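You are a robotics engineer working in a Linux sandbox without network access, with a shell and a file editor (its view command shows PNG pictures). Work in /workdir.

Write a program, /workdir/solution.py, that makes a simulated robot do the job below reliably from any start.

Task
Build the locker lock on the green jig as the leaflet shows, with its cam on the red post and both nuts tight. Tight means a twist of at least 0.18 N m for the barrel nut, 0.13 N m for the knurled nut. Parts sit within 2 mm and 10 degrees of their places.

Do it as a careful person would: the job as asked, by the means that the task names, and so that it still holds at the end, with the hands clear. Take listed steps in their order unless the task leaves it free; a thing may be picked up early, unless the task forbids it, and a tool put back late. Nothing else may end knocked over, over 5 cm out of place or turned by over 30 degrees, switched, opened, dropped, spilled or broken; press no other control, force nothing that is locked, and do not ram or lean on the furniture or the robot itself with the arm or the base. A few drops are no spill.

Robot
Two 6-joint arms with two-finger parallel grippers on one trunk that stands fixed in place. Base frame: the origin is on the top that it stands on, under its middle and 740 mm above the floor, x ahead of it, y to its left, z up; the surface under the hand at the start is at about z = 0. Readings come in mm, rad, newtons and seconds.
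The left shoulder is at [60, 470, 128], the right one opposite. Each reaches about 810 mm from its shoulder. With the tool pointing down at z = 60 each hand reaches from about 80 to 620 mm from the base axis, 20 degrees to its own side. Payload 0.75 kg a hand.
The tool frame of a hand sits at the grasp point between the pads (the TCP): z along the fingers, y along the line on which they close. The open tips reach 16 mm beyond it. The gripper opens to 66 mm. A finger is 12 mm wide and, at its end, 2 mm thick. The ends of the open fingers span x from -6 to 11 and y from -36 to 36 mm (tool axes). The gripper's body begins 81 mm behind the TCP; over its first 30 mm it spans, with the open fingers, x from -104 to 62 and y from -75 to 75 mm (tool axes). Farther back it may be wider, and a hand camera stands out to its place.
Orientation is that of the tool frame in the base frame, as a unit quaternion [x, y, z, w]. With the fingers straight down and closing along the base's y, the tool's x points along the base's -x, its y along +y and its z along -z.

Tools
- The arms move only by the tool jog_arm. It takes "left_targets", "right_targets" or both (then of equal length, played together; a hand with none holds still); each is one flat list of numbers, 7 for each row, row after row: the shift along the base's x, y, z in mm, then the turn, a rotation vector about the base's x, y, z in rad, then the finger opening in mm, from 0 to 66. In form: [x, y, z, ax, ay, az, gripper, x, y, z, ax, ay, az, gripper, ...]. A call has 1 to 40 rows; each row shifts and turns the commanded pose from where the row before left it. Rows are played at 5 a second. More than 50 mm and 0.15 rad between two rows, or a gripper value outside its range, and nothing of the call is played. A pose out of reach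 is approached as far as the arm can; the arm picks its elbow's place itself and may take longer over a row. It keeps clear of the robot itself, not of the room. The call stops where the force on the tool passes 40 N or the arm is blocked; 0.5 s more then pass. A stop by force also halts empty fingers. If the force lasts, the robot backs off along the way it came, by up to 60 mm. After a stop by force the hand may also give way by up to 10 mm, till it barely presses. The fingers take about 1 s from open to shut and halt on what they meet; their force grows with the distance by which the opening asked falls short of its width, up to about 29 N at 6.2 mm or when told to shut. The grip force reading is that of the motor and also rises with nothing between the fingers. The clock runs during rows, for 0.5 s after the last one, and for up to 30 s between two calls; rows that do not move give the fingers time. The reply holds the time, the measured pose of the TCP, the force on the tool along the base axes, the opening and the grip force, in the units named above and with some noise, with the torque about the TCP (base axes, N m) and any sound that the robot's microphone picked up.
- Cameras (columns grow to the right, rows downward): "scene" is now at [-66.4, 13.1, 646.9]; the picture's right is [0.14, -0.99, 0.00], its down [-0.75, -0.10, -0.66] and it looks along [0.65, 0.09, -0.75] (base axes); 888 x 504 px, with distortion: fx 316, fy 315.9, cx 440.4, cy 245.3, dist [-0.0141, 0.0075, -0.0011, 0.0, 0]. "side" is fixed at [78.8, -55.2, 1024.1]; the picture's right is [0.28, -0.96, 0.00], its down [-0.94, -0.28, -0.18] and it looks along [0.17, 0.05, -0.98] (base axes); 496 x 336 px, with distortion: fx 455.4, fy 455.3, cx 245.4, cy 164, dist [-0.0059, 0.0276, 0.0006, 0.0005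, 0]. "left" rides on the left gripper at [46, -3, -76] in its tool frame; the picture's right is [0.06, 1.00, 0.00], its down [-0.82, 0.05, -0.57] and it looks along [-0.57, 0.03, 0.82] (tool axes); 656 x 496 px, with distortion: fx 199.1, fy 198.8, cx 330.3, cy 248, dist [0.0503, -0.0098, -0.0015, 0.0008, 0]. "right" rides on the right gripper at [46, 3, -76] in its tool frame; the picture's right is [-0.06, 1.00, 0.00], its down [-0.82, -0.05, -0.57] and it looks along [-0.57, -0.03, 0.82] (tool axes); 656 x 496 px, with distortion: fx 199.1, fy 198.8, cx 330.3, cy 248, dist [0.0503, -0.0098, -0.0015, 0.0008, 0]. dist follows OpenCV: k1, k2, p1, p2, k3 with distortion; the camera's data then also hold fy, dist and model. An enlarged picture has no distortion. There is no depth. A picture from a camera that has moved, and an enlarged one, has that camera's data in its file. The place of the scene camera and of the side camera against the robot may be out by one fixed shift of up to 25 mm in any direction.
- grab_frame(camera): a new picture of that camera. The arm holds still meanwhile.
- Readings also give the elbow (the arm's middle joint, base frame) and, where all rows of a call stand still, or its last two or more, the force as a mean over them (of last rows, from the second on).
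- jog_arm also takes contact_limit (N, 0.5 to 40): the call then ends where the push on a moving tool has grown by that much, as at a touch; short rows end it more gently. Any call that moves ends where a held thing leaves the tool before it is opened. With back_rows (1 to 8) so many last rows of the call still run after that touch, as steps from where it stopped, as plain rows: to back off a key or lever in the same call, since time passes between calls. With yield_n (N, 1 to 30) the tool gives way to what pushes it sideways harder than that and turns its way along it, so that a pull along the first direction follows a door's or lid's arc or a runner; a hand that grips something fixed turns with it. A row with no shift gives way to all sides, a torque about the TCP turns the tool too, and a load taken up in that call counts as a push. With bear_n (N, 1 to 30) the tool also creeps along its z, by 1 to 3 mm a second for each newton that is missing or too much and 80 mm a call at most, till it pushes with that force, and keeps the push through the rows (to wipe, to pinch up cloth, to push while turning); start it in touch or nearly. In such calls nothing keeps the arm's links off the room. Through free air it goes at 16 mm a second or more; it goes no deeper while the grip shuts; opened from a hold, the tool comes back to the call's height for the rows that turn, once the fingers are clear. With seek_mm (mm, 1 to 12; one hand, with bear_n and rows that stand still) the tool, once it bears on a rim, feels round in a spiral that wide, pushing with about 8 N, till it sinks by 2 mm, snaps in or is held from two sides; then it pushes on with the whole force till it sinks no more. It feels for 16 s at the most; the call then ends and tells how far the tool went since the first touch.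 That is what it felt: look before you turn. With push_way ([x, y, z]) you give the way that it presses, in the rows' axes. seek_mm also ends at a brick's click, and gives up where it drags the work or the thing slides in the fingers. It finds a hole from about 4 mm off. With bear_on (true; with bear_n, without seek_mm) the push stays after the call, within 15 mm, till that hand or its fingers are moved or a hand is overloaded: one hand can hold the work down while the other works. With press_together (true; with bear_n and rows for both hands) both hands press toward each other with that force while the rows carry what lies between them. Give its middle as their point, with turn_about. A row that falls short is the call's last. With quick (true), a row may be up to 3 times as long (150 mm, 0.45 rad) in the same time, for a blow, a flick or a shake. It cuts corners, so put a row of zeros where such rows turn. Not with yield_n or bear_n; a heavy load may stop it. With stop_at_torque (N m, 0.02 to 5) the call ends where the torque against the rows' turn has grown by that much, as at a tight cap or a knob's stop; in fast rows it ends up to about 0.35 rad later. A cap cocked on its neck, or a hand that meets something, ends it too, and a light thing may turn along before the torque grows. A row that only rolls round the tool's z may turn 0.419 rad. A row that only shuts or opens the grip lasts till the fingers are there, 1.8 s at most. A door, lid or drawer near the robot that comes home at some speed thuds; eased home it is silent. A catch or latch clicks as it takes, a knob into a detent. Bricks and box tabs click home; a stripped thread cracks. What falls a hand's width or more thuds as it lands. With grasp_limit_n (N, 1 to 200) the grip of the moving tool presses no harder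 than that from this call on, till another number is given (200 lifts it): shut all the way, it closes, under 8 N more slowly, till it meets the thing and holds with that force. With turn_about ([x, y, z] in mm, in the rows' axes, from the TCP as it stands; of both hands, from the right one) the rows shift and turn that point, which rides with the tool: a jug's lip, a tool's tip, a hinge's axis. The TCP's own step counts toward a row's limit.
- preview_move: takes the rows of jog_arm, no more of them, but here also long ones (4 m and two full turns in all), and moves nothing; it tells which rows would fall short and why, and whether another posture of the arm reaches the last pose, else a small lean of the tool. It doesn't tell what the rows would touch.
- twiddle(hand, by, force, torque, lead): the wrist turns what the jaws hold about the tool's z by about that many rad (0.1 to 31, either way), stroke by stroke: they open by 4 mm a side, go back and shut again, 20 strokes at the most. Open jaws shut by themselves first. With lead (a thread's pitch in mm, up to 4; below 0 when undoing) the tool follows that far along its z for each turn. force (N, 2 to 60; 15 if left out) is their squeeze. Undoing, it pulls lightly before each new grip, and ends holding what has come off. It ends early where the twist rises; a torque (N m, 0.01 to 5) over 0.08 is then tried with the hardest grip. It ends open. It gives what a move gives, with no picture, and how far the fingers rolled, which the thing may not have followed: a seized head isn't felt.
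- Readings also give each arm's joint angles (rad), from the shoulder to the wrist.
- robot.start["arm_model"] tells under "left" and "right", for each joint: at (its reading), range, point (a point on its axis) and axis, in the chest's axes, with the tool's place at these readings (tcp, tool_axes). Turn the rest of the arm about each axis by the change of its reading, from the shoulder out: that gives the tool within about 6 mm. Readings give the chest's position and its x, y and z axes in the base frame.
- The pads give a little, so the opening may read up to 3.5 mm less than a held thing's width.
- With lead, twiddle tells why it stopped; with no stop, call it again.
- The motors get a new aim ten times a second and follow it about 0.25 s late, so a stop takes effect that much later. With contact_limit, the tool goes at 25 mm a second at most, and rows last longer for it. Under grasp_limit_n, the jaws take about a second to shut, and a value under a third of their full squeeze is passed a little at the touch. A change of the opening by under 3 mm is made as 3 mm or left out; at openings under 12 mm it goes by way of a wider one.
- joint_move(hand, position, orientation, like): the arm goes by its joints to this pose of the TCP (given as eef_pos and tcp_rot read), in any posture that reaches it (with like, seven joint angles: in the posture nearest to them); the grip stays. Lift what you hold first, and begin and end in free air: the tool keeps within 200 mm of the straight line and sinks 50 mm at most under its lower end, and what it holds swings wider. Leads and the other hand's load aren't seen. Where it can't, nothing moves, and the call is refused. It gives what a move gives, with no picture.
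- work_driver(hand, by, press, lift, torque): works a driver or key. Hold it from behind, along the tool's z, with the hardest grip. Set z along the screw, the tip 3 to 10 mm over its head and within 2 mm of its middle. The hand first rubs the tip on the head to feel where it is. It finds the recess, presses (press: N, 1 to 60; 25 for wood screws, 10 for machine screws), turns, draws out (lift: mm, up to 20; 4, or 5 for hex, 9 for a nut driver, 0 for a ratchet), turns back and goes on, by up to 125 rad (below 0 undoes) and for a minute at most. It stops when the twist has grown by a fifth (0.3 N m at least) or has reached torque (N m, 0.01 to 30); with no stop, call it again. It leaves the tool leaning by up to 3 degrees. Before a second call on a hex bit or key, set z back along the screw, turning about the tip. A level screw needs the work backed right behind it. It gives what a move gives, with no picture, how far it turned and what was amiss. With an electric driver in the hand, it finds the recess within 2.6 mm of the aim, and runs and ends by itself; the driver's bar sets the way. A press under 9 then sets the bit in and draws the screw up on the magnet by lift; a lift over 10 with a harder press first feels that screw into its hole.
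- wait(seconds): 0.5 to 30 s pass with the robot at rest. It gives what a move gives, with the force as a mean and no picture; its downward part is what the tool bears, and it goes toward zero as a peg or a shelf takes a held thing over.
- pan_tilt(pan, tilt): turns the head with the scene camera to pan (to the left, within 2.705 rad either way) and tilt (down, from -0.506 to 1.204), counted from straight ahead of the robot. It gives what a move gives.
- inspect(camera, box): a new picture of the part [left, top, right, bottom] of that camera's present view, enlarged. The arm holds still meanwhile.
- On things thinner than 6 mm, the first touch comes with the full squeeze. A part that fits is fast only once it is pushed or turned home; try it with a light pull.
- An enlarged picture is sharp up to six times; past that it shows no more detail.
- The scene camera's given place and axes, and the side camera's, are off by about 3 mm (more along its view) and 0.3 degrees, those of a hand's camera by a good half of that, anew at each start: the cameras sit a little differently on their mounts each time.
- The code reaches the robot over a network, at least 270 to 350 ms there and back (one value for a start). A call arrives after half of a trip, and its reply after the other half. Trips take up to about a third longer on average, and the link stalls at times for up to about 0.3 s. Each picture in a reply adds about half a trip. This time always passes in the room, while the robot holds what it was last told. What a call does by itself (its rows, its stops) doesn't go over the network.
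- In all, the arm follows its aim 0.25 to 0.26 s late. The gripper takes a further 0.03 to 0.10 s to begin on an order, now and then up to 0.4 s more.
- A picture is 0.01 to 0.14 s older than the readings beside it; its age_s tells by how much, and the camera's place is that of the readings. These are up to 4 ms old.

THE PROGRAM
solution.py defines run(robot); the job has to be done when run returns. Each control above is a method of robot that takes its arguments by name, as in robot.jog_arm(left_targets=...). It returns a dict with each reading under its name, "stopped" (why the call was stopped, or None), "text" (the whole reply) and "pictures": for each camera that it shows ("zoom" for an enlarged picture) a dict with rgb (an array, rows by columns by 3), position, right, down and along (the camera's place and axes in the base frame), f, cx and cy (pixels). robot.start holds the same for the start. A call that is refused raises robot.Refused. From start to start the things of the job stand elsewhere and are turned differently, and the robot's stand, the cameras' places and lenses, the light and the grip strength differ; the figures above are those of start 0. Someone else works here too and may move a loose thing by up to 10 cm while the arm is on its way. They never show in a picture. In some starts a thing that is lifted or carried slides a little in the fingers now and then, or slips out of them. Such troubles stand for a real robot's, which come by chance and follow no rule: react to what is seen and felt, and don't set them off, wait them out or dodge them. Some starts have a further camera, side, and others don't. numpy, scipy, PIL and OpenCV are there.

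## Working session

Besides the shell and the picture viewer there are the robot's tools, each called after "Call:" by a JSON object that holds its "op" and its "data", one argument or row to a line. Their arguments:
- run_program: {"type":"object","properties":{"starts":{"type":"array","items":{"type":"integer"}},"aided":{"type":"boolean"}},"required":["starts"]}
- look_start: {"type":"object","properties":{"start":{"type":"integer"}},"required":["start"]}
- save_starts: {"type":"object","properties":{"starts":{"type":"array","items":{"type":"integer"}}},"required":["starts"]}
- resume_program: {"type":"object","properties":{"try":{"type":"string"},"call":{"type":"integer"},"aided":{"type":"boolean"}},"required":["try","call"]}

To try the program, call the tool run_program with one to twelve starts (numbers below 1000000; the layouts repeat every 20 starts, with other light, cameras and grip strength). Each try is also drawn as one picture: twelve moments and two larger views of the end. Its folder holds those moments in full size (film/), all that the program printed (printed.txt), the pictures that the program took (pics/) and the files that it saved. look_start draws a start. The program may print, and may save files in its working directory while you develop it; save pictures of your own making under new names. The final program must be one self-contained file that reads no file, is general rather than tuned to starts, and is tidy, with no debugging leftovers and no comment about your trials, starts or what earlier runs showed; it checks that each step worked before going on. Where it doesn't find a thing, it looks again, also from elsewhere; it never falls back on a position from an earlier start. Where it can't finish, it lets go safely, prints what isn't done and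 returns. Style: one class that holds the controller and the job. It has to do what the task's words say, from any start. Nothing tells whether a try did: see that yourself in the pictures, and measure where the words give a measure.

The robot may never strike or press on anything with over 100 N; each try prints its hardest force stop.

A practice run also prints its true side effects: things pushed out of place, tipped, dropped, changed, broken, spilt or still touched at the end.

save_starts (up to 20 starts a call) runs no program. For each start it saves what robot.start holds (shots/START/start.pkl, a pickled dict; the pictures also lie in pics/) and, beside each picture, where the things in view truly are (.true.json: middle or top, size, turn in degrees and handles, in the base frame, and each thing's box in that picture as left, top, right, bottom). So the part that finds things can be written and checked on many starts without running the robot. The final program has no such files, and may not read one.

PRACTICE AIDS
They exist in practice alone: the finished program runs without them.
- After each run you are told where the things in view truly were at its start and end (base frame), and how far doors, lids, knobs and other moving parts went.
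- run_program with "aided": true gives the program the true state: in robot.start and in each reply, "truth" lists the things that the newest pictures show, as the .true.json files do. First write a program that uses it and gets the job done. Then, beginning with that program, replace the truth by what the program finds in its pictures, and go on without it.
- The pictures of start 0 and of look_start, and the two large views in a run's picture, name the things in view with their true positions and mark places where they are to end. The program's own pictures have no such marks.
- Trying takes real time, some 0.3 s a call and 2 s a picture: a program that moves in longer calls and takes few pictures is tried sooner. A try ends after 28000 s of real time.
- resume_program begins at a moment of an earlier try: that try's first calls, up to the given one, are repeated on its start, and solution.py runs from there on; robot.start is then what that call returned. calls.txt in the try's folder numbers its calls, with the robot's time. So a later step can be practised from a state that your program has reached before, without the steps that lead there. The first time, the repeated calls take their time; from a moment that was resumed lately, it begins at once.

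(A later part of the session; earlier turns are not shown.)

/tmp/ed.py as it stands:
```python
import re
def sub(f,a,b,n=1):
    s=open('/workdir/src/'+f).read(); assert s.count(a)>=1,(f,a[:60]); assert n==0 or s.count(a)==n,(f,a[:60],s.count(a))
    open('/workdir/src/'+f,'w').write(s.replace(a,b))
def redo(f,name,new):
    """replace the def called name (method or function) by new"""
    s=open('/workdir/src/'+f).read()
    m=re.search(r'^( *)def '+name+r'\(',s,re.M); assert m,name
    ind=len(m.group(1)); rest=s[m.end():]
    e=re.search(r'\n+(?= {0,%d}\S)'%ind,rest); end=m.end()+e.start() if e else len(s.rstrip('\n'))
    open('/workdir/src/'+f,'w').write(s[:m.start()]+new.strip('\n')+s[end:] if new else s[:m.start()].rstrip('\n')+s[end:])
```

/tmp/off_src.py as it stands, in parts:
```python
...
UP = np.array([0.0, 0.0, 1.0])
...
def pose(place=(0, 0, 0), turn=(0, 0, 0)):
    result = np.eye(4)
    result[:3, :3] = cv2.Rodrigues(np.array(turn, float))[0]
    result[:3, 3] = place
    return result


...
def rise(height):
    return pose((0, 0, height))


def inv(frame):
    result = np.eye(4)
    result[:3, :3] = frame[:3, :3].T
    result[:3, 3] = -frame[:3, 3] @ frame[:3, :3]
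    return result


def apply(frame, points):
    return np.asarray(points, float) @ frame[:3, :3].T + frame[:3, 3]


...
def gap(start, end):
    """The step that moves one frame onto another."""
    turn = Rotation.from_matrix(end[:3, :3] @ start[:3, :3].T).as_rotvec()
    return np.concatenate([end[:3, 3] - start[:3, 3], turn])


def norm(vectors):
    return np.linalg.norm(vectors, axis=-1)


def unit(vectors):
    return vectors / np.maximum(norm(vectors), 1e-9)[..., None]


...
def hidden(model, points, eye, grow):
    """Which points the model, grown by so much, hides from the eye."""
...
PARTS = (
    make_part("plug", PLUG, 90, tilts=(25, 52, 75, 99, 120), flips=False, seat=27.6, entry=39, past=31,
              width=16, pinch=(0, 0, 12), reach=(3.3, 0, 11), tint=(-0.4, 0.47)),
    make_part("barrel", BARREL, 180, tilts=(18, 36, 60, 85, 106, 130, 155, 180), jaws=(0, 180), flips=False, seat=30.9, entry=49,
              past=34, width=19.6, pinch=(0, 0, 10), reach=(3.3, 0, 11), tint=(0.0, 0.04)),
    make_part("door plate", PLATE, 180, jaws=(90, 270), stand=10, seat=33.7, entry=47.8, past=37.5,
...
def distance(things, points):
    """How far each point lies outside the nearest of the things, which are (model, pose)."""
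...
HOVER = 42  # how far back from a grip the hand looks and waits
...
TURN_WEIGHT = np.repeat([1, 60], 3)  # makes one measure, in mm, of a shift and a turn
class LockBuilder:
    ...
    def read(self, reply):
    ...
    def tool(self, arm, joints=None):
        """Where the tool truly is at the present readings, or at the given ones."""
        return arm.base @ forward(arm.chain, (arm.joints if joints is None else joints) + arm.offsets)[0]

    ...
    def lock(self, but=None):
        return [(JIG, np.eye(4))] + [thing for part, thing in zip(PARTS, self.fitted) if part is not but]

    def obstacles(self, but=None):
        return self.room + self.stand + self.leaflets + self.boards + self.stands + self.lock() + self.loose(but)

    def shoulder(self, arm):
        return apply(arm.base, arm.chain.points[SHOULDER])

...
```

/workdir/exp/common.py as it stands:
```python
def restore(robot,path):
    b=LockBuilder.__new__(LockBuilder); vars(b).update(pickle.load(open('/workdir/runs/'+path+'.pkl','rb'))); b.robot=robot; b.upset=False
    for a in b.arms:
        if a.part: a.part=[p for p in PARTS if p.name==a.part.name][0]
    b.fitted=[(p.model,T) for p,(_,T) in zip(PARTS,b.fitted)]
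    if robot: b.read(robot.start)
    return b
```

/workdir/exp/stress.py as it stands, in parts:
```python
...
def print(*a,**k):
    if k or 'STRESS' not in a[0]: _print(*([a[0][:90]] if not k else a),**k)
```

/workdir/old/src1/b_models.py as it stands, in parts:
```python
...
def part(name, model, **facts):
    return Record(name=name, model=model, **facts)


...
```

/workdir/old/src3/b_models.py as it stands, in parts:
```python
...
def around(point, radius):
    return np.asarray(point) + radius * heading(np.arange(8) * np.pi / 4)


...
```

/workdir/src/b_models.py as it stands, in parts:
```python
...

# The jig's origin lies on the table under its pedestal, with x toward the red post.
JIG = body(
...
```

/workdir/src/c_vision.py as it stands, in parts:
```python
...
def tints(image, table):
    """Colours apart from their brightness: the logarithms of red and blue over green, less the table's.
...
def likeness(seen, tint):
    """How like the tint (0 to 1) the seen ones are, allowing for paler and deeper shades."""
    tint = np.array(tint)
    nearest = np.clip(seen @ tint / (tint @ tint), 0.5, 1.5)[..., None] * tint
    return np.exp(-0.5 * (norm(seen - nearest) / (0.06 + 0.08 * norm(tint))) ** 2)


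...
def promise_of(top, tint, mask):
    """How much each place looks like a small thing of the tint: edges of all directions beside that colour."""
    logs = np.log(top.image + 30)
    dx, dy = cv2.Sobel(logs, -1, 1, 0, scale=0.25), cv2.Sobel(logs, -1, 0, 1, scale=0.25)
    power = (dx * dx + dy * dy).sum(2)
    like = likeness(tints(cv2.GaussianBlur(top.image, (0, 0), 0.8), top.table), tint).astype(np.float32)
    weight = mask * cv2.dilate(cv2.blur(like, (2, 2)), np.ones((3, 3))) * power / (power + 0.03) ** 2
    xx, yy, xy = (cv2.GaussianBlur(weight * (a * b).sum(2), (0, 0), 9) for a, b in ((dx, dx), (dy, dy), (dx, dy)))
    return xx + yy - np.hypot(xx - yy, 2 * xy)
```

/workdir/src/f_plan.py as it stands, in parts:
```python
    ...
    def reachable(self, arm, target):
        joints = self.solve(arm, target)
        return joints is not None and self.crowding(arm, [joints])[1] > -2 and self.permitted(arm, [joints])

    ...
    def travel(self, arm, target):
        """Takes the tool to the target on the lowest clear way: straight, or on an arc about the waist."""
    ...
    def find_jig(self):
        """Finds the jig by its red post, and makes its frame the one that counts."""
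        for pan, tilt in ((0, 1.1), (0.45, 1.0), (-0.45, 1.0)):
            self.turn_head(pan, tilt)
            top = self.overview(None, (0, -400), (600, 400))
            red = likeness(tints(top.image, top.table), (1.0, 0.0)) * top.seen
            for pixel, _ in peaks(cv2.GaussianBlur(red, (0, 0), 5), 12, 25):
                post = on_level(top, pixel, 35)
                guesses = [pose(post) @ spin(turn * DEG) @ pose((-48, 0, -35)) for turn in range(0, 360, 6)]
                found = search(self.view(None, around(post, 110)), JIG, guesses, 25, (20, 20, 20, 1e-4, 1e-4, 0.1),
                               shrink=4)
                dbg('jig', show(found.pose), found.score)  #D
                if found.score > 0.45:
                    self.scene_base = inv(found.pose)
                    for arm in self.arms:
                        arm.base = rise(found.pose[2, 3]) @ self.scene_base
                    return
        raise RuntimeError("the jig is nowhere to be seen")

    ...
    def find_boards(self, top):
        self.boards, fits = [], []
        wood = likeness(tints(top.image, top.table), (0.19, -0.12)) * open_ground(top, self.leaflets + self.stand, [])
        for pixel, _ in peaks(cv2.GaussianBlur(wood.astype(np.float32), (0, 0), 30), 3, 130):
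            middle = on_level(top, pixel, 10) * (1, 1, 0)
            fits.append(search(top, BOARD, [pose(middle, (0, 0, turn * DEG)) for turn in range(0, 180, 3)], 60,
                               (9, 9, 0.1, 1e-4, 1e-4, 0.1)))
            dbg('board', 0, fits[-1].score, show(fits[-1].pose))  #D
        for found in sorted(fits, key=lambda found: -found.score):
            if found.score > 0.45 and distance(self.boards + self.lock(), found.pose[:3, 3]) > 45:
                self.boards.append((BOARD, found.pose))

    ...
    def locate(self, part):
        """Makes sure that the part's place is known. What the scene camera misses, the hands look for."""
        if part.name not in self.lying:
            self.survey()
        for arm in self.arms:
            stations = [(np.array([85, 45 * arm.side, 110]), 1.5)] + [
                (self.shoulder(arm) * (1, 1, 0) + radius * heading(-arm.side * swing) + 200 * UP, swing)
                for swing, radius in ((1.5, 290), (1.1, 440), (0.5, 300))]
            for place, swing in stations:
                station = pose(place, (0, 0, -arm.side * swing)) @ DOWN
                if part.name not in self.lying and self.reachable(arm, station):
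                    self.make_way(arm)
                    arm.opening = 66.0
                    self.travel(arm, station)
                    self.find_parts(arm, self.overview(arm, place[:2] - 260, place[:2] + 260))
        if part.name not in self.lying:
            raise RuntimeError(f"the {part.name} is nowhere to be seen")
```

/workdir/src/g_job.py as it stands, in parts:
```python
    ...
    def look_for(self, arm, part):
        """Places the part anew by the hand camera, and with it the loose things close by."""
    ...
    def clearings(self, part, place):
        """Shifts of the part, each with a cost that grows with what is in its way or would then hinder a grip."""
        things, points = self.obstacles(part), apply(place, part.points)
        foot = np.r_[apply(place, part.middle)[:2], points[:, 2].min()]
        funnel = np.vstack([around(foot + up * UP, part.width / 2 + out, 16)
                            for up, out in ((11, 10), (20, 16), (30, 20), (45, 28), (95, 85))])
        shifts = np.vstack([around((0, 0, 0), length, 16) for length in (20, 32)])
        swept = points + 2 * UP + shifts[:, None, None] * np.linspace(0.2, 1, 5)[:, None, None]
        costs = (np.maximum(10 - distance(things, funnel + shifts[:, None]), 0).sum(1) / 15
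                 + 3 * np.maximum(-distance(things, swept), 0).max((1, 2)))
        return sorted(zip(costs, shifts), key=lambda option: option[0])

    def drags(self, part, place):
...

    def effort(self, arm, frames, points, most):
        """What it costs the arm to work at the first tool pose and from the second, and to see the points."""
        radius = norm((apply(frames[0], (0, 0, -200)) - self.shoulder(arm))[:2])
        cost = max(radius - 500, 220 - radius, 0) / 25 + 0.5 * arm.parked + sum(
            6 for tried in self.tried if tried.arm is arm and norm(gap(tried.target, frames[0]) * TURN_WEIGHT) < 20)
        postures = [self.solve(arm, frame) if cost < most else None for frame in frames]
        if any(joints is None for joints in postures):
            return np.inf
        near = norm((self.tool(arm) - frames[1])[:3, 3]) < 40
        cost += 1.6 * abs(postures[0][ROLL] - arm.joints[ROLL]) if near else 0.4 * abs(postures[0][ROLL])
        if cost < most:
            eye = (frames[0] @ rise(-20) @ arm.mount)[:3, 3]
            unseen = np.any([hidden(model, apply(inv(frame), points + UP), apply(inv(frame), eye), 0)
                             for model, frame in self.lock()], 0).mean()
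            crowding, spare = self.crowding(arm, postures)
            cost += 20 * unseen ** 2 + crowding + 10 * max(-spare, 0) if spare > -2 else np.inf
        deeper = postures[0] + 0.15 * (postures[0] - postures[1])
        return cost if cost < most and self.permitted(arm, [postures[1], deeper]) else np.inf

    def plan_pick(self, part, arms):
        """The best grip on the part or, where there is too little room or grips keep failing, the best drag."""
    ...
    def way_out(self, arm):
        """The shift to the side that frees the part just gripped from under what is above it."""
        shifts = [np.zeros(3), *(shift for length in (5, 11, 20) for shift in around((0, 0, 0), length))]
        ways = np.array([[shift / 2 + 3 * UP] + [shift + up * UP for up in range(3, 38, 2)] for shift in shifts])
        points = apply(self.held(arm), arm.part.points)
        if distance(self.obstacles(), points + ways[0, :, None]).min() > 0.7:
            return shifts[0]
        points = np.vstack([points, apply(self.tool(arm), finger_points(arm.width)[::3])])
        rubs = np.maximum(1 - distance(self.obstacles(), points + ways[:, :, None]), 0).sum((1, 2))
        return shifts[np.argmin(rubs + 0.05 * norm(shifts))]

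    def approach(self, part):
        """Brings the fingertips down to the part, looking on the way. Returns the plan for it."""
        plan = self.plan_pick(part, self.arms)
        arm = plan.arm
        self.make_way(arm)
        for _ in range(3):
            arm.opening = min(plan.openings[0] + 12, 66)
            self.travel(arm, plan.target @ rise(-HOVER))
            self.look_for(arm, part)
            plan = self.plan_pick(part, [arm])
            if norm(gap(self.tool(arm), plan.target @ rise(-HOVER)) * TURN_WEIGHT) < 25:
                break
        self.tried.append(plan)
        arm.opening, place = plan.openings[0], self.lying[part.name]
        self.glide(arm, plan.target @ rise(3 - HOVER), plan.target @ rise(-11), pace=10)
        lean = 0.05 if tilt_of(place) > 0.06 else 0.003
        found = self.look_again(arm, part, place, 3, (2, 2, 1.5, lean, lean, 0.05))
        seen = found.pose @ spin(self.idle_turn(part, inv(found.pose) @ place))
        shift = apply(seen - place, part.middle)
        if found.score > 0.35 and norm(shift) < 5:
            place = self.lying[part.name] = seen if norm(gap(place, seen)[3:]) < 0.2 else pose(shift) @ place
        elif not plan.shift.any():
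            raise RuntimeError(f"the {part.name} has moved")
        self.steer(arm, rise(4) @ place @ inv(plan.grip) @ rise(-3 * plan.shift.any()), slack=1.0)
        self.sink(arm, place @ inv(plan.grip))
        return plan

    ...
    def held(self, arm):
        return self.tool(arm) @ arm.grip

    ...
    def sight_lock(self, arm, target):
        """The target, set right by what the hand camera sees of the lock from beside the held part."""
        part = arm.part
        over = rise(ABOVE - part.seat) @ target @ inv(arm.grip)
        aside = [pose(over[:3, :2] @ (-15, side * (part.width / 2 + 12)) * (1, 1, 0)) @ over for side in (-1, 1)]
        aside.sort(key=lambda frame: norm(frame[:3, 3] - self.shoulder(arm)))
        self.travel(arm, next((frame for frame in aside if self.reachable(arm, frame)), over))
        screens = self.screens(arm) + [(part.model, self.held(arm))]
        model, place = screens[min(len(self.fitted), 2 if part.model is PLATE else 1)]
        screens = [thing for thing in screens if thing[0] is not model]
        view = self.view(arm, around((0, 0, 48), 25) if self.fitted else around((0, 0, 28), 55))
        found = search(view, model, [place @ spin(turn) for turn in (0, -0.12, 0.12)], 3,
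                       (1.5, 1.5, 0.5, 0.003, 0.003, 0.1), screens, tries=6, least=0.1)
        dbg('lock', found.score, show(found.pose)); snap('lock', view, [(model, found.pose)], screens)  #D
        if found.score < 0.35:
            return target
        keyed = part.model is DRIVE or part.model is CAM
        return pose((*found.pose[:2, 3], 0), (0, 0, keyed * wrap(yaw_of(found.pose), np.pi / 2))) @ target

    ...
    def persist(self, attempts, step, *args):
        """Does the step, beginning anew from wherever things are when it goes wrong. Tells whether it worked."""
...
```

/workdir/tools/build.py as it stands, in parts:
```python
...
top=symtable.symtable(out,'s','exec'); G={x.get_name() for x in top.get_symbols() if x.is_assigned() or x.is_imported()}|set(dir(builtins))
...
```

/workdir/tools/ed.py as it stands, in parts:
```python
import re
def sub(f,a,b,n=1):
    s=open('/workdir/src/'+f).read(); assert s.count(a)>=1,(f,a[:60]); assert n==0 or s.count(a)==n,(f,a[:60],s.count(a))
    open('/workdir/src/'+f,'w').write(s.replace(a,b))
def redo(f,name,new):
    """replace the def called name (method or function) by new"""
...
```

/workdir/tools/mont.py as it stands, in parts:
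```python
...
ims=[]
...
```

```bash
cd /workdir; python - <<'E'
exec(open('tools/ed.py').read())
sub('g_job.py','''        aside.sort(key=lambda frame: norm(frame[:3, 3] - self.shoulder(arm)))
''','''        aside.sort(key=lambda frame: norm(frame[:3, 3] - self.shoulder(arm)) + frame[0, 3])
''')
sub('g_job.py','''                 + 3 * np.maximum(-distance(things, swept), 0).max((1, 2)))
''','''                 + 3 * np.maximum(-distance(things, swept), 0).max((1, 2))
                 + sum(np.maximum(-shifts @ unit(tried.shift), 0) / 2 for tried in self.tried[-1:]))
''')
E
grep -n 'STRESS DROP drive\|DUMP t' runs/030_start68/debug.txt | cut -c1-60 | head -12; grep 'drive washer [0-9rl]' runs/030_start68/debug.txt | grep -v cand | cut -c1-170 | sed -n '6,30p'; grep -B12 'TROUBLE the left' runs/030_start64/debug.txt | cut -c1-170
```

```text
86:[61] DUMP t61 clock 129.80
139:[104] DUMP t104 clock 223.20
283:[222] DUMP t222 clock 436.70
386:[307] DUMP t307 clock 610.20
558:[476] STRESS DROP drive washer [-1.04  0.91 70.05] yaw -
560:[478] DUMP t478 clock 917.50
687:[599] DUMP t599 clock 1195.00
793:[706] DUMP t706 clock 1437.70
900:[814] DUMP t814 clock 1704.20
988:[908] DUMP t908 clock 1899.30
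1074:[1000] DUMP t1000 clock 2124.10
1160:[1092] DUMP t1092 clock 2349.60
[460] plan drive washer right 5.01 open 35 pitch 0.00 tool [  14.99 -173.95   33.  ] yaw 45.3 lean [0. 0.] 
[464] look drive washer 0.73 like 0.99 rest 8.50 [  12.33 -176.03   18.49] yaw -13.4 lean [-0. -0.] [-0.34  0.27 -0.52] off [ 0.4 -1.8 -0.5] tilt 0/0 yaw -13/-103.0
[464] plan drive washer right 4.54 open 35 pitch 0.00 tool [  14.59 -173.64   32.49] yaw 46.6 lean [-0. -0.] 
[466] again drive washer 0.75 [  12.41 -175.69   18.53] yaw -13.7 lean [-0. -0.] [ 0.08  0.35  0.04  0.   -0.   -0.32]
[473] again drive washer 0.80 [  12.92 -176.32   56.19] yaw -13.8 lean [ 1.  -0.1] [-0.38  0.11  0.01  0.18  0.98  0.15]
[483] search lock drive washer 0.61 0.10 [-1.68  0.85 49.77] yaw 89.5 lean [ 0. -0.] off [-23.6   0.1  41.8] tilt 0/180 yaw 89/-83.0 WRONG
[485] search lock drive washer 0.57 0.11 [-0.36 -1.2  48.54] yaw 103.5 lean [0. 0.] off [-22.3  -1.9  40.6] tilt 0/180 yaw 103/-83.0 WRONG
[500] found drive washer 0.00 NOTHING
[516] found drive washer 0.00 NOTHING
[529] found drive washer 0.00 NOTHING
[542] found drive washer 0.00 NOTHING
[555] found drive washer 0.00 NOTHING
[570] found drive washer 0.38 off [ 0.8 -4.2  0.1] tilt 0/180 yaw 15/-83.0
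[570] plan drive washer right 56.88 open 0 pitch 51.56 tool [ 32.02 -15.5   23.16] yaw 135.0 lean [ 31.7 -31.7] [ 22.63 -22.63   0.  ]
[572] look drive washer 0.69 like 0.97 rest -0.38 [22.78 -1.94  7.88] yaw 96.1 lean [ 0.1 -0.1] [ 0.09  1.54 -0.13] off [ 0.9 -2.7 -0.1] tilt 0/180 yaw 96/-83.0
[572] plan drive washer right 59.86 open 0 pitch 51.39 tool [ 29.4  -18.55  21.33] yaw 180.0 lean [ 31.7 -31.7] [ 22.63 -22.63   0.  ]
[574] look drive washer 0.67 like 0.98 rest -0.28 [23.16 -2.22  7.74] yaw 96.7 lean [ 0.1 -0.1] [ 0.38 -0.28 -0.14] off [ 1.3 -2.9 -0.2] tilt 0/180 yaw 97/-83.0
[574] plan drive washer right 57.82 open 0 pitch 51.47 tool [ 29.77 -18.83  21.21] yaw 180.0 lean [ 31.7 -31.7] [ 22.63 -22.63   0.  ]
[576] again drive washer 0.69 [23.63 -2.35  8.15] yaw 97.6 lean [ 0.  -0.1] [ 0.48 -0.14  0.42 -0.01 -0.01  0.88]
[583] plan drive washer right 26.77 open 0 pitch 51.49 tool [ 28.45 -18.87  22.69] yaw 90.0 lean [ 31.7 -31.7] [20.  0.  0.]
[585] look drive washer 0.66 like 0.91 rest -0.56 [22.66 -1.31  7.96] yaw 96.9 lean [ 0. -0.] [-14.55  14.61  -0.19] off [ 0.8 -3.   0. ] tilt 0/180 yaw 97/-82.0
[585] plan drive washer right 67.77 open 0 pitch 51.53 tool [ 29.28 -17.92  21.45] yaw 180.0 lean [ 31.7 -31.7] [ 22.63 -22.63   0.  ]
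[587] look drive washer 0.67 like 0.84 rest -0.17 [23.11 -1.16  7.84] yaw 8.9 lean [ 0.  -0.1] [ 0.45  0.15 -0.12] off [ 1.2 -2.9 -0.1] tilt 0/180 yaw 9/-82.0
[587] plan drive washer right 64.56 open 0 pitch 51.49 tool [ 29.73 -17.77  21.32] yaw 180.0 lean [ 31.7 -31.7] [ 22.63 -22.63   0.  ]
[589] again drive washer 0.73 [23.43 -1.18  8.11] yaw 8.7 lean [ 0.  -0.1] [ 0.32 -0.02  0.27 -0.02 -0.02 -0.14]
[929]   glide 46 [-0.31 -0.11  0.51 -0.27  0.02  0.04] [-0.  0.  2. -1. -0. -0.]
[930] look knurled nut 0.73 like 0.98 rest -1.53 [-0.61 -0.5  60.82] yaw -12.0 lean [-0.  -0.1] [-0.61 -0.5  -1.58] off [-3.8  0.9 -1.6] tilt 180/180 yaw -12/134.0
[932] plan knurled nut left 58.16 open 35.80 pitch 140.00 tool [ 7.92  6.41 64.22] yaw 39.0 lean [28.6 23.3] 
[933]   glide 4 [-0.85  0.63 -3.3   0.49  0.08  0.07] [-0. -0.  2. -1.  0. -1.]
[934] again knurled nut 0.65 [-0.37 -0.27 61.75] yaw 8.1 lean [-0.1  1.7] [0.24 0.23 0.94 1.77 0.11 0.02]
[935]   steer [ 20.  12. -26. -23.   7.  48.] [-2.  4. -2. -2. -3. -8.] [ 1.38 -0.46 -1.38 -0.16 -0.33 -0.18]
[936]   steer [ 1. -3.  0.  0.  6. 10.] [ 1.  3. -3. -5.  3.  2.] [-0.06  0.19 -0.7   0.34 -0.03 -0.24]
[937]   sink [ 1.  5.  0.  0. -3.  0.] [ 0.68 -0.23  1.25  0.45 -0.19 -0.09] 3.60
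[938]   sink [1. 4. 0. 0. 0. 0.] [ 0.66 -0.79 -0.49  0.44 -0.09 -0.15] 3.20
[939] width 21.00 [-0.2   0.62 -1.11  0.44  0.44 -0.35]
[939] aside [-14.14 -14.14   1.  ]
[940] SAID stopped in row 5 (left hand): the force on the tool passed its limit at 40 N (the readings are from after the stop); the commanded pose is now the measured one
[940] TROUBLE the left arm did not get there: stopped in row 5 (left hand): the force on the tool passed its limit at 40 N (the readings are from after the stop); the com
```

```bash
cd /workdir; python - <<'E'
exec(open('tools/ed.py').read())
sub('g_job.py','''        """The shift to the side that frees the part just gripped from under what is above it."""
''','''        """The shift to the side that frees the part just gripped from under what is above it; none on the lock."""
''')
sub('g_job.py','''        if distance(self.obstacles(), points + ways[0, :, None]).min() > 0.7:
''','''        if norm(self.held(arm)[:2, 3]) < 10 or distance(self.obstacles(), points + ways[0, :, None]).min() > 0.7:
''')
E
cat > exp/e8.py <<'E'
exec(open('/workdir/exp/common.py').read())
def job(robot):
    b=restore(robot,'030_start68/t478'); b.upset=True
    print(b.persist(4,b.mount,PARTS[5]))
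E
python tools/build.py exp/e8.py
```

```text
1917 lines
UNDEFINED restore in job
```

Call:
{"op": "resume_program", "data": {
  "try": "030_start68",
  "call": 478,
  "aided": true
}}

```text
start 68: the program ran to its end; ended at 1995 s after 426 calls; force stops 0; side effects: none; picture: runs/031_start68/film.png
truly, at the start (base frame, mm): locker plug middle [410.0, 69.0, 17.0], turned -51.0 degrees; threaded barrel middle [226.0, -14.0, 9.0], turned 65.0 degrees; door plate middle [307.0, 190.0, 21.0], turned -90.0 degrees; large washer middle [341.0, -133.0, 20.0], turned -103.0 degrees; drive washer middle [328.0, -186.0, 20.0], turned -103.0 degrees; locking cam middle [333.0, -244.0, 21.0], turned -103.0 degrees; barrel nut middle [177.0, 90.0, 4.0], turned 35.0 degrees; knurled nut middle [200.0, -75.0, 5.0], turned 81.0 degrees; locker parts board middle [335.0, 190.0, 10.0], turned -90.0 degrees; washer board middle [353.0, -192.0, 10.0], turned -103.0 degrees; leaflet middle [591.0, -33.0, 133.0], turned -99.0 degrees
truly, at the end (base frame, mm): locker plug middle [315.0, -10.0, 45.0], turned -92.0 degrees; threaded barrel middle [315.0, -10.0, 40.0], turned -100.0 degrees; door plate middle [315.0, -10.0, 35.0], turned -90.0 degrees; large washer middle [315.0, -10.0, 38.0], turned -166.0 degrees; drive washer middle [338.0, -11.0, 9.0], turned -83.0 degrees; locking cam middle [333.0, -244.0, 21.0], turned -103.0 degrees; barrel nut middle [315.0, -10.0, 42.0], turned 158.0 degrees; knurled nut middle [200.0, -75.0, 5.0], turned 81.0 degrees; washer board middle [353.0, -192.0, 10.0], turned -103.0 degrees; locker parts board middle [335.0, 190.0, 10.0], turned -90.0 degrees; sealed carton middle [670.0, 424.0, 98.0], turned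 -99.0 degrees; sealed carton middle [670.0, 430.0, 33.0], turned -94.0 degrees; leaflet middle [591.0, -33.0, 133.0], turned -99.0 degrees; sealed carton middle [670.0, -460.0, 33.0], turned -86.0 degrees
Setback: the drive washer is not where it was.
Setback: the drive washer is not where it was.
Setback: the drive washer is not where it was.
Setback: the drive washer is nowhere to be seen.
False
```

```bash
cd /workdir; grep 'drive washer [0-9rl]\|TROUBLE\|RELEAS' runs/031_start68/debug.txt | cut -c1-150 | head -70
```

```text
[5] search lock drive washer 0.60 0.07 [-1.5   0.96 49.67] yaw 88.9 lean [ 0. -0.] off [-23.4   0.2  41.7] tilt 0/180 yaw 89/-83.0 WRONG
[7] search lock drive washer 0.56 0.14 [-0.32 -1.22 48.62] yaw 78.8 lean [0. 0.] off [-22.2  -1.9  40.7] tilt 0/180 yaw 79/-83.0 WRONG
[16]   cand drive washer 0.184 0.23 0.75 off [-38.4 164.6  11.1] tilt 0/180 yaw 1/-83.0 WRONG
[17]   cand drive washer 0.178 0.55 0.00 off [ -25.3 -229.9   11.1] tilt 0/180 yaw 76/-83.0 WRONG
[18]   cand drive washer 0.174 0.28 0.74 off [-36.4 229.2  20.5] tilt 82/180 yaw 17/-83.0 WRONG
[19]   cand drive washer 0.144 0.28 0.77 off [ -15.9 -175.3   16.9] tilt 65/180 yaw 85/-83.0 WRONG
[20]   cand drive washer 0.139 0.29 0.87 off [   0.4 -119.4   12.1] tilt 17/180 yaw 77/-83.0 WRONG
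[21]   cand drive washer 0.084 0.26 0.88 off [-33.3 232.4  16.5] tilt 33/180 yaw 86/-83.0 WRONG
[22]   cand drive washer 0.083 0.56 0.00 off [ -25.3 -229.9   11.1] tilt 0/180 yaw 76/-83.0 WRONG
[23]   cand drive washer 0.079 0.55 0.00 off [ -25.3 -229.8   11.1] tilt 0/180 yaw 165/-83.0 WRONG
[23] found drive washer 0.00 NOTHING
[32]   cand drive washer 0.210 0.31 0.72 off [  -2.  -147.8   19.9] tilt 64/180 yaw 17/-83.0 WRONG
[33]   cand drive washer 0.184 0.39 0.54 off [  10.2 -104.4   19.2] tilt 55/180 yaw 85/-83.0 WRONG
[34]   cand drive washer 0.096 0.36 0.60 off [   4.8 -103.5   18.8] tilt 51/180 yaw 161/-83.0 WRONG
[35]   cand drive washer 0.092 0.33 0.70 off [  -2.  -146.6   20. ] tilt 67/180 yaw 16/-83.0 WRONG
[36]   cand drive washer 0.088 0.39 0.59 off [   5.6 -103.4   18.9] tilt 52/180 yaw 159/-83.0 WRONG
[37]   cand drive washer 0.084 0.24 0.60 off [  -2.7 -160.7   11.1] tilt 0/180 yaw 167/-83.0 WRONG
[38]   cand drive washer 0.073 0.34 0.61 off [  10.9 -106.    19.3] tilt 56/180 yaw 84/-83.0 WRONG
[39]   cand drive washer 0.066 0.31 0.68 off [  -2.1 -149.2   19.7] tilt 62/180 yaw 106/-83.0 WRONG
[39] found drive washer 0.00 NOTHING
[45]   cand drive washer 0.199 0.34 0.71 off [-41.8 167.1  17.7] tilt 41/180 yaw 106/-83.0 WRONG
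[46]   cand drive washer 0.177 0.27 0.82 off [-50.5 232.8  17.3] tilt 38/180 yaw 0/-83.0 WRONG
[47]   cand drive washer 0.089 0.30 0.80 off [-43.4 165.2  20.5] tilt 79/180 yaw 72/-83.0 WRONG
[48]   cand drive washer 0.075 0.22 0.87 off [-37.7 230.7  11.1] tilt 0/180 yaw 1/-83.0 WRONG
[49]   cand drive washer 0.072 0.34 0.72 off [-41.5 165.9  18. ] tilt 44/180 yaw 17/-83.0 WRONG
[50]   cand drive washer 0.064 0.25 0.81 off [-51.1 231.7  16.6] tilt 33/180 yaw 179/-83.0 WRONG
[51]   cand drive washer 0.060 0.35 0.71 off [-41.8 165.6  17.8] tilt 42/180 yaw -163/-83.0 WRONG
[52]   cand drive washer 0.058 0.29 0.82 off [-51.2 231.8  16.4] tilt 32/180 yaw 90/-83.0 WRONG
[52] found drive washer 0.00 NOTHING
[58]   cand drive washer 0.150 0.32 0.81 off [   0.6 -120.8   11.3] tilt 13/180 yaw 54/-83.0 WRONG
[59]   cand drive washer 0.125 0.17 0.79 off [-29.  234.5  11.1] tilt 0/180 yaw 1/-83.0 WRONG
[60]   cand drive washer 0.100 0.18 0.33 off [-32.3 165.4  11.1] tilt 0/180 yaw 2/-83.0 WRONG
[61]   cand drive washer 0.086 0.33 0.82 off [  -0.6 -120.2   11.3] tilt 12/180 yaw 145/-83.0 WRONG
[62]   cand drive washer 0.067 0.20 0.79 off [-33.  236.   11.1] tilt 0/180 yaw 1/-83.0 WRONG
[63]   cand drive washer 0.065 0.25 0.77 off [   0.3 -113.5    9.1] tilt 0/180 yaw 5/-83.0 WRONG
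[64]   cand drive washer 0.061 0.31 0.81 off [  -0.8 -121.2   11.5] tilt 14/180 yaw 88/-83.0 WRONG
[65]   cand drive washer 0.059 0.32 0.83 off [  -0.5 -121.3   11. ] tilt 11/180 yaw 143/-83.0 WRONG
[65] found drive washer 0.00 NOTHING
[71]   cand drive washer 0.138 0.36 0.52 off [-32.6 169.3  15.6] tilt 27/180 yaw 90/-83.0 WRONG
[72]   cand drive washer 0.084 0.16 0.44 off [  1.  245.4  19.9] tilt 65/180 yaw 150/-83.0 WRONG
[73]   cand drive washer 0.081 0.28 0.34 off [-32.9 182.4  20.4] tilt 74/180 yaw 140/-83.0 WRONG
[74]   cand drive washer 0.077 0.36 0.47 off [-32.3 168.3  15. ] tilt 22/180 yaw 88/-83.0 WRONG
[75]   cand drive washer 0.075 0.35 0.49 off [-31.9 168.5  14.4] tilt 19/180 yaw -0/-83.0 WRONG
[76]   cand drive washer 0.054 0.21 0.29 off [-22.3 234.3  11.1] tilt 0/180 yaw 90/-83.0 WRONG
[77]   cand drive washer 0.047 0.22 0.41 off [-31.7 236.   11.1] tilt 0/180 yaw -1/-83.0 WRONG
[78]   cand drive washer 0.038 0.00 0.04 off [  5.1 215.6  11. ] tilt 0/180 yaw 0/-83.0 WRONG
[78] found drive washer 0.00 NOTHING
[86]   cand drive washer 0.178 0.23 0.59 off [-25.1 155.   11.1] tilt 0/180 yaw 62/-83.0 WRONG
[87]   cand drive washer 0.115 0.22 0.75 off [-21.2 154.2  11.1] tilt 0/180 yaw 8/-83.0 WRONG
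[88]   cand drive washer 0.106 0.26 0.78 off [   2.8 -119.6   14.5] tilt 32/180 yaw 95/-83.0 WRONG
[89]   cand drive washer 0.102 0.24 0.82 off [-18.8 154.5  11.1] tilt 0/180 yaw 18/-83.0 WRONG
[90]   cand drive washer 0.085 0.50 0.75 off [ 1.  -3.9  0.1] tilt 0/180 yaw 45/-83.0
[91]   cand drive washer 0.077 0.21 0.57 off [-25.7 155.1  11.1] tilt 0/180 yaw 15/-83.0 WRONG
[92]   cand drive washer 0.064 0.23 0.56 off [-25.7 155.8  11.1] tilt 0/180 yaw 62/-83.0 WRONG
[93]   cand drive washer 0.054 0.23 0.78 off [  13.3 -114.1   17.7] tilt 62/180 yaw 96/-83.0 WRONG
[93] found drive washer 0.44 off [ 1.  -3.9  0.1] tilt 0/180 yaw 45/-83.0
[93] plan drive washer left 51.32 open 66 pitch 0.01 tool [-11.13  19.12  23.05] yaw 90.0 lean [ 0. -0.] [ -0. -32.   0.]
[97] look drive washer 0.29 like 0.30 rest -2.68 [23.43 -1.5   7.29] yaw 122.0 lean [-10.5  -2.4] [ 0.56  1.68 -0.71] off [ 1.3 -2.3 -0.7] tilt 11/180
[97] TROUBLE the drive washer is not where it was
[104] search lock drive washer 0.58 0.08 [-1.58  0.52 49.34] yaw 18.0 lean [ 0. -0.] off [-23.5  -0.2  41.4] tilt 0/180 yaw 18/-83.0 WRONG
[106] search lock drive washer 0.63 0.08 [-0.35 -0.78 49.1 ] yaw 26.4 lean [-15.5 -32. ] off [-22.5  -2.1  40.9] tilt 38/180 yaw 26/-83.0 WRONG
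[115]   cand drive washer 0.191 0.23 0.75 off [-38.4 164.7  11.1] tilt 0/180 yaw 91/-83.0 WRONG
[116]   cand drive washer 0.180 0.56 0.00 off [ -25.3 -229.9   11.1] tilt 0/180 yaw 76/-83.0 WRONG
[117]   cand drive washer 0.171 0.30 0.77 off [-41.2 228.7  17.1] tilt 37/180 yaw 75/-83.0 WRONG
[118]   cand drive washer 0.143 0.23 0.76 off [ -11.5 -172.7   10.1] tilt 0/180 yaw 64/-83.0 WRONG
[119]   cand drive washer 0.139 0.29 0.87 off [  -0.2 -125.1   12. ] tilt 17/180 yaw 161/-83.0 WRONG
[120]   cand drive washer 0.085 0.56 0.00 off [ -25.3 -229.9   11.1] tilt 0/180 yaw 76/-83.0 WRONG
[121]   cand drive washer 0.081 0.56 0.00 off [ -25.2 -229.9   11.1] tilt 0/180 yaw 76/-83.0 WRONG
[122]   cand drive washer 0.081 0.30 0.77 off [-34.5 228.8  17. ] tilt 36/180 yaw 75/-83.0 WRONG
[122] found drive washer 0.00 NOTHING
```

```bash
cd /workdir; ls runs/031_start68/o0[01]* | head -20 | tr '\n' ' '; python tools/mont.py /tmp/a.png 3 0.62 runs/031_start68/o0039_top.jpg runs/031_start68/o0093_top.jpg runs/031_start68/o0097_look.jpg; grep 'plan drive\|look drive' runs/031_start68/debug.txt | cut -c1-130
```

```text
runs/031_start68/o0005_search.jpg runs/031_start68/o0007_search.jpg runs/031_start68/o0025_top.jpg runs/031_start68/o0039_top.jpg runs/031_start68/o0052_top.jpg runs/031_start68/o0065_top.jpg runs/031_start68/o0078_top.jpg runs/031_start68/o0093_top.jpg runs/031_start68/o0097_look.jpg runs/031_start68/o0104_search.jpg runs/031_start68/o0106_search.jpg runs/031_start68/o0124_top.jpg runs/031_start68/o0138_top.jpg runs/031_start68/o0151_top.jpg runs/031_start68/o0164_top.jpg runs/031_start68/o0177_top.jpg runs/031_start68/o0192_top.jpg runs/031_start68/o0196_look.jpg (322, 1221, 3)
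[93] plan drive washer left 51.32 open 66 pitch 0.01 tool [-11.13  19.12  23.05] yaw 90.0 lean [ 0. -0.] [ -0. -32.   0.]
[97] look drive washer 0.29 like 0.30 rest -2.68 [23.43 -1.5   7.29] yaw 122.0 lean [-10.5  -2.4] [ 0.56  1.68 -0.71] off [ 1.3 -2
[192] plan drive washer left 50.80 open 66 pitch 0.01 tool [-11.1   18.89  23.05] yaw 90.0 lean [-0. -0.] [ -0. -32.   0.]
[196] look drive washer 0.35 like 0.01 rest -6.16 [24.3  -1.18  5.23] yaw 125.0 lean [-16.2 -10.2] [ 1.4   2.23 -2.77] off [ 2.1 -
[291] plan drive washer left 50.23 open 66 pitch 0.01 tool [-10.96  18.73  23.05] yaw 90.0 lean [-0. -0.] [ -0. -32.   0.]
[295] look drive washer 0.32 like 0.00 rest -6.11 [23.98 -0.95  5.39] yaw -138.3 lean [-16.6 -10.6] [ 0.94  2.62 -2.61] off [ 1.8 
```

View /tmp/a.png

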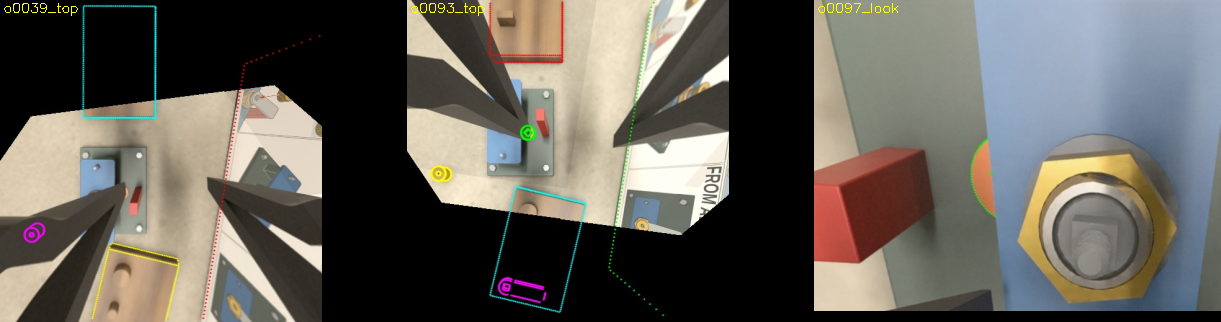

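```bash
cd /workdir; python - <<'E'
exec(open('tools/ed.py').read())
sub('f_plan.py','np.array([85, 45 * arm.side, 110])','np.array([60, 45 * arm.side, 110])')
sub('f_plan.py','likeness(tints(top.image, top.table), (0.19, -0.12))','likeness(tints(top.image, top.table), WOOD)')
sub('f_plan.py','likeness(tints(top.image, top.table), (1.0, 0.0))','likeness(tints(top.image, top.table), RED)')
sub('b_models.py','''# The jig's origin lies''','''# The tints of the jig's post and of the boards, see tints().
RED, WOOD = (1.0, 0.0), (0.19, -0.12)

# The jig's origin lies''')
sub('c_vision.py','''    like = likeness(tints(cv2.GaussianBlur(top.image, (0, 0), 0.8), top.table), tint).astype(np.float32)
''','''    shown = tints(cv2.GaussianBlur(top.image, (0, 0), 0.8), top.table)
    like = (likeness(shown, tint) * (1 - 0.8 * likeness(shown, WOOD) ** 2)).astype(np.float32)
''')
sub('g_job.py','''            eye = (frames[0] @ rise(-20) @ arm.mount)[:3, 3]
            unseen = np.any([hidden(model, apply(inv(frame), points + UP), apply(inv(frame), eye), 0)
                             for model, frame in self.lock()], 0).mean()
            crowding, spare = self.crowding(arm, postures)
            cost += 20 * unseen ** 2 + crowding + 10 * max(-spare, 0) if spare > -2 else np.inf
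''','''            crowding, spare = self.crowding(arm, postures)
            cost += crowding + 10 * max(-spare, 0) if spare > -2 else np.inf
            cost += 20 * self.unseen(arm, frames[0] @ rise(-20), points) ** 2
''')
sub('g_job.py','''    def effort(self''','''    def unseen(self, arm, tool, points):
        """The share of the points that the lock hides from the hand camera at that pose of the tool."""
        eye = (tool @ arm.mount)[:3, 3]
        return np.any([hidden(model, apply(inv(frame), points + UP), apply(inv(frame), eye), 0)
                       for model, frame in self.lock()], 0).mean()

    def lookout(self, part, plan):
        """The tool pose from which to look at the part: on the way to it or, if the lock hides it there, aside."""
        hover, points = plan.target @ rise(-HOVER), apply(self.lying[part.name], part.points)
        if self.unseen(plan.arm, hover, points) < 0.5:
            return hover
        aside = [pose(shift) @ hover for shift in around(35 * UP, 75)]
        aside.sort(key=lambda frame: self.unseen(plan.arm, frame, points))
        return next((frame for frame in aside if self.reachable(plan.arm, frame)), hover)

    def effort(self''')
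sub('g_job.py','''            self.travel(arm, plan.target @ rise(-HOVER))
            self.look_for(arm, part)
            plan = self.plan_pick(part, [arm])
            if norm(gap(self.tool(arm), plan.target @ rise(-HOVER)) * TURN_WEIGHT) < 25:
                break
''','''            self.travel(arm, self.lookout(part, plan))
            self.look_for(arm, part)
            before, plan = plan, self.plan_pick(part, [arm])
            if norm(gap(before.target, plan.target) * TURN_WEIGHT) < 25:
                break
        if norm(gap(self.tool(arm), plan.target @ rise(-HOVER)) * TURN_WEIGHT) > 30:
            self.travel(arm, plan.target @ rise(-HOVER))
''')
E
python tools/build.py exp/e8.py
```

```text
1936 lines
UNDEFINED restore in job
```

Call:
{"op": "resume_program", "data": {
  "try": "030_start68",
  "call": 478,
  "aided": true
}}

```text
start 68: the program ran to its end; ended at 1175 s after 102 calls; force stops 0; side effects: none; picture: runs/032_start68/film.png
truly, at the start (base frame, mm): locker plug middle [410.0, 69.0, 17.0], turned -51.0 degrees; threaded barrel middle [226.0, -14.0, 9.0], turned 65.0 degrees; door plate middle [307.0, 190.0, 21.0], turned -90.0 degrees; large washer middle [341.0, -133.0, 20.0], turned -103.0 degrees; drive washer middle [328.0, -186.0, 20.0], turned -103.0 degrees; locking cam middle [333.0, -244.0, 21.0], turned -103.0 degrees; barrel nut middle [177.0, 90.0, 4.0], turned 35.0 degrees; knurled nut middle [200.0, -75.0, 5.0], turned 81.0 degrees; locker parts board middle [335.0, 190.0, 10.0], turned -90.0 degrees; washer board middle [353.0, -192.0, 10.0], turned -103.0 degrees; leaflet middle [591.0, -33.0, 133.0], turned -99.0 degrees
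truly, at the end (base frame, mm): locker plug middle [315.0, -10.0, 45.0], turned -92.0 degrees; threaded barrel middle [315.0, -10.0, 40.0], turned -100.0 degrees; door plate middle [315.0, -10.0, 35.0], turned -90.0 degrees; large washer middle [315.0, -10.0, 38.0], turned -166.0 degrees; drive washer middle [315.0, -10.0, 50.0], turned 178.0 degrees; locking cam middle [333.0, -244.0, 21.0], turned -103.0 degrees; barrel nut middle [315.0, -10.0, 42.0], turned 158.0 degrees; knurled nut middle [200.0, -75.0, 5.0], turned 81.0 degrees; washer board middle [353.0, -192.0, 10.0], turned -103.0 degrees; locker parts board middle [335.0, 190.0, 10.0], turned -90.0 degrees; leaflet middle [591.0, -33.0, 133.0], turned -99.0 degrees; sealed carton middle [670.0, 424.0, 98.0], turned -99.0 degrees; sealed carton middle [670.0, 430.0, 33.0], turned -94.0 degrees
True
```

```bash
cd /workdir; grep 'drive washer [0-9rl]\|TROUBLE\|RELEAS' runs/032_start68/debug.txt | grep -v 'cand.*WRONG' | cut -c1-150 | head -40
```

```text
[5] search lock drive washer 0.62 0.09 [-1.49  0.83 49.61] yaw 96.4 lean [ 0. -0.] off [-23.4   0.1  41.7] tilt 0/180 yaw 96/-83.0 WRONG
[7] search lock drive washer 0.62 0.09 [-0.33 -0.85 48.96] yaw 116.3 lean [-15.1 -32.6] off [-22.5  -2.2  40.8] tilt 39/180 yaw 116/-83.0 WRONG
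[22] found drive washer 0.00 NOTHING
[31]   cand drive washer 0.120 0.84 0.99 off [ 1.4 -1.2  0.1] tilt 0/180 yaw 97/-83.0
[33] found drive washer 0.84 off [ 1.4 -1.2  0.1] tilt 0/180 yaw 97/-83.0
[33] plan drive washer left 49.44 open 66 pitch 0.01 tool [-10.73  21.79  23.05] yaw 90.0 lean [ 0. -0.] [ -0. -32.   0.]
[35] look drive washer 0.82 like 0.97 rest -0.37 [23.45 -1.18  7.63] yaw 7.4 lean [-0.  0.] [ 0.18 -0.67 -0.37] off [ 1.5 -1.9 -0.3] tilt 0/180 yaw 7/
[35] plan drive washer left 48.19 open 66 pitch 0.01 tool [-10.55  21.12  22.68] yaw 90.0 lean [-0. -0.] [ -0. -32.   0.]
[38] again drive washer 0.31 [23.2  -1.65  7.29] yaw 7.4 lean [-0.  0.] [-0.24 -0.48 -0.34 -0.   -0.   -0.  ]
[49] plan drive washer right 39.73 open 0 pitch 20.06 tool [ 34.7  -23.58  22.33] yaw -90.0 lean [ 13.9 -13.9] [32.  0.  0.]
[53] look drive washer 0.73 like 0.96 rest -0.45 [ 21.96 -30.61   7.55] yaw 8.6 lean [0. 0.] [ -1.49 -10.23  -0.08] off [ 1.1 -2.3 -0.4] tilt 0/180 ya
[53] plan drive washer right 36.71 open 0 pitch 51.57 tool [ 32.2  -17.56  20.59] yaw 90.0 lean [ 31.7 -31.7] [ -0. -32.   0.]
[56] look drive washer 0.77 like 0.97 rest 0.08 [ 21.29 -30.49   8.1 ] yaw 8.8 lean [-0.  -0.1] [-0.67  0.12  0.55] off [ 0.4 -2.2  0.1] tilt 0/180 ya
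[56] plan drive washer right 33.16 open 0 pitch 51.49 tool [ 31.53 -17.44  21.14] yaw 90.0 lean [ 31.7 -31.7] [ -0. -32.   0.]
[58] again drive washer 0.74 [ 21.08 -30.47   7.71] yaw 8.6 lean [ 0.  -0.2] [-0.21  0.02 -0.39  0.06  0.05 -0.22]
[66] plan drive washer right 31.33 open 35 pitch 40.00 tool [ 24.38 -51.    22.71] yaw 158.7 lean [ 34.3 -13.6] 
[69] look drive washer 0.87 like 0.98 rest -0.87 [ 24.3  -62.84   7.16] yaw 8.1 lean [ 0.1 -0.1] [  3.22 -13.18  -0.54] off [ 0.4 -2.6 -0.8] tilt 0/18
[69] plan drive washer right 9.40 open 35 pitch 0.00 tool [ 22.29 -60.28  21.17] yaw 128.1 lean [ 0.1 -0.1] 
[71] look drive washer 0.78 like 0.98 rest -0.21 [ 24.73 -61.83   7.79] yaw 8.2 lean [ 0. -0.] [0.43 1.01 0.63] off [ 0.8 -1.6 -0.2] tilt 0/180 yaw 8/
[71] plan drive washer right 8.67 open 35 pitch 0.00 tool [ 22.69 -59.25  21.8 ] yaw 128.2 lean [ 0. -0.] 
[73] again drive washer 0.79 [ 24.93 -61.75   7.79] yaw 8.0 lean [ 0. -0.] [ 0.2   0.08 -0.01  0.    0.01 -0.11]
[80] again drive washer 0.75 [ 25.83 -67.21  44.32] yaw 8.3 lean [0.2 0.4] [-0.14 -0.2   0.16 -0.46  0.04  0.13]
[84] again drive washer 0.78 [ 0.12  0.8  70.  ] yaw -92.2 lean [0.2 0.7] [-0.02 -0.03  0.01 -0.4   0.1  -0.03]
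[98] again drive washer 0.69 [ 0.52  0.37 48.66] yaw -92.4 lean [0.4 0.1] [ 0.03  0.02 -0.03 -0.09  0.14 -0.15]
[101] again drive washer 0.74 [ 0.5  -0.06 48.12] yaw -92.4 lean [0.3 0.1] [-0.03 -0.43 -0.54 -0.05 -0.05  0.02]
[101] RELEASED drive washer [ 0.5  -0.06 48.12] yaw -92.4 lean [0.3 0.1] off [ 1.6 -1.8 -0.8] tilt 0/180 yaw -92/178.0
```

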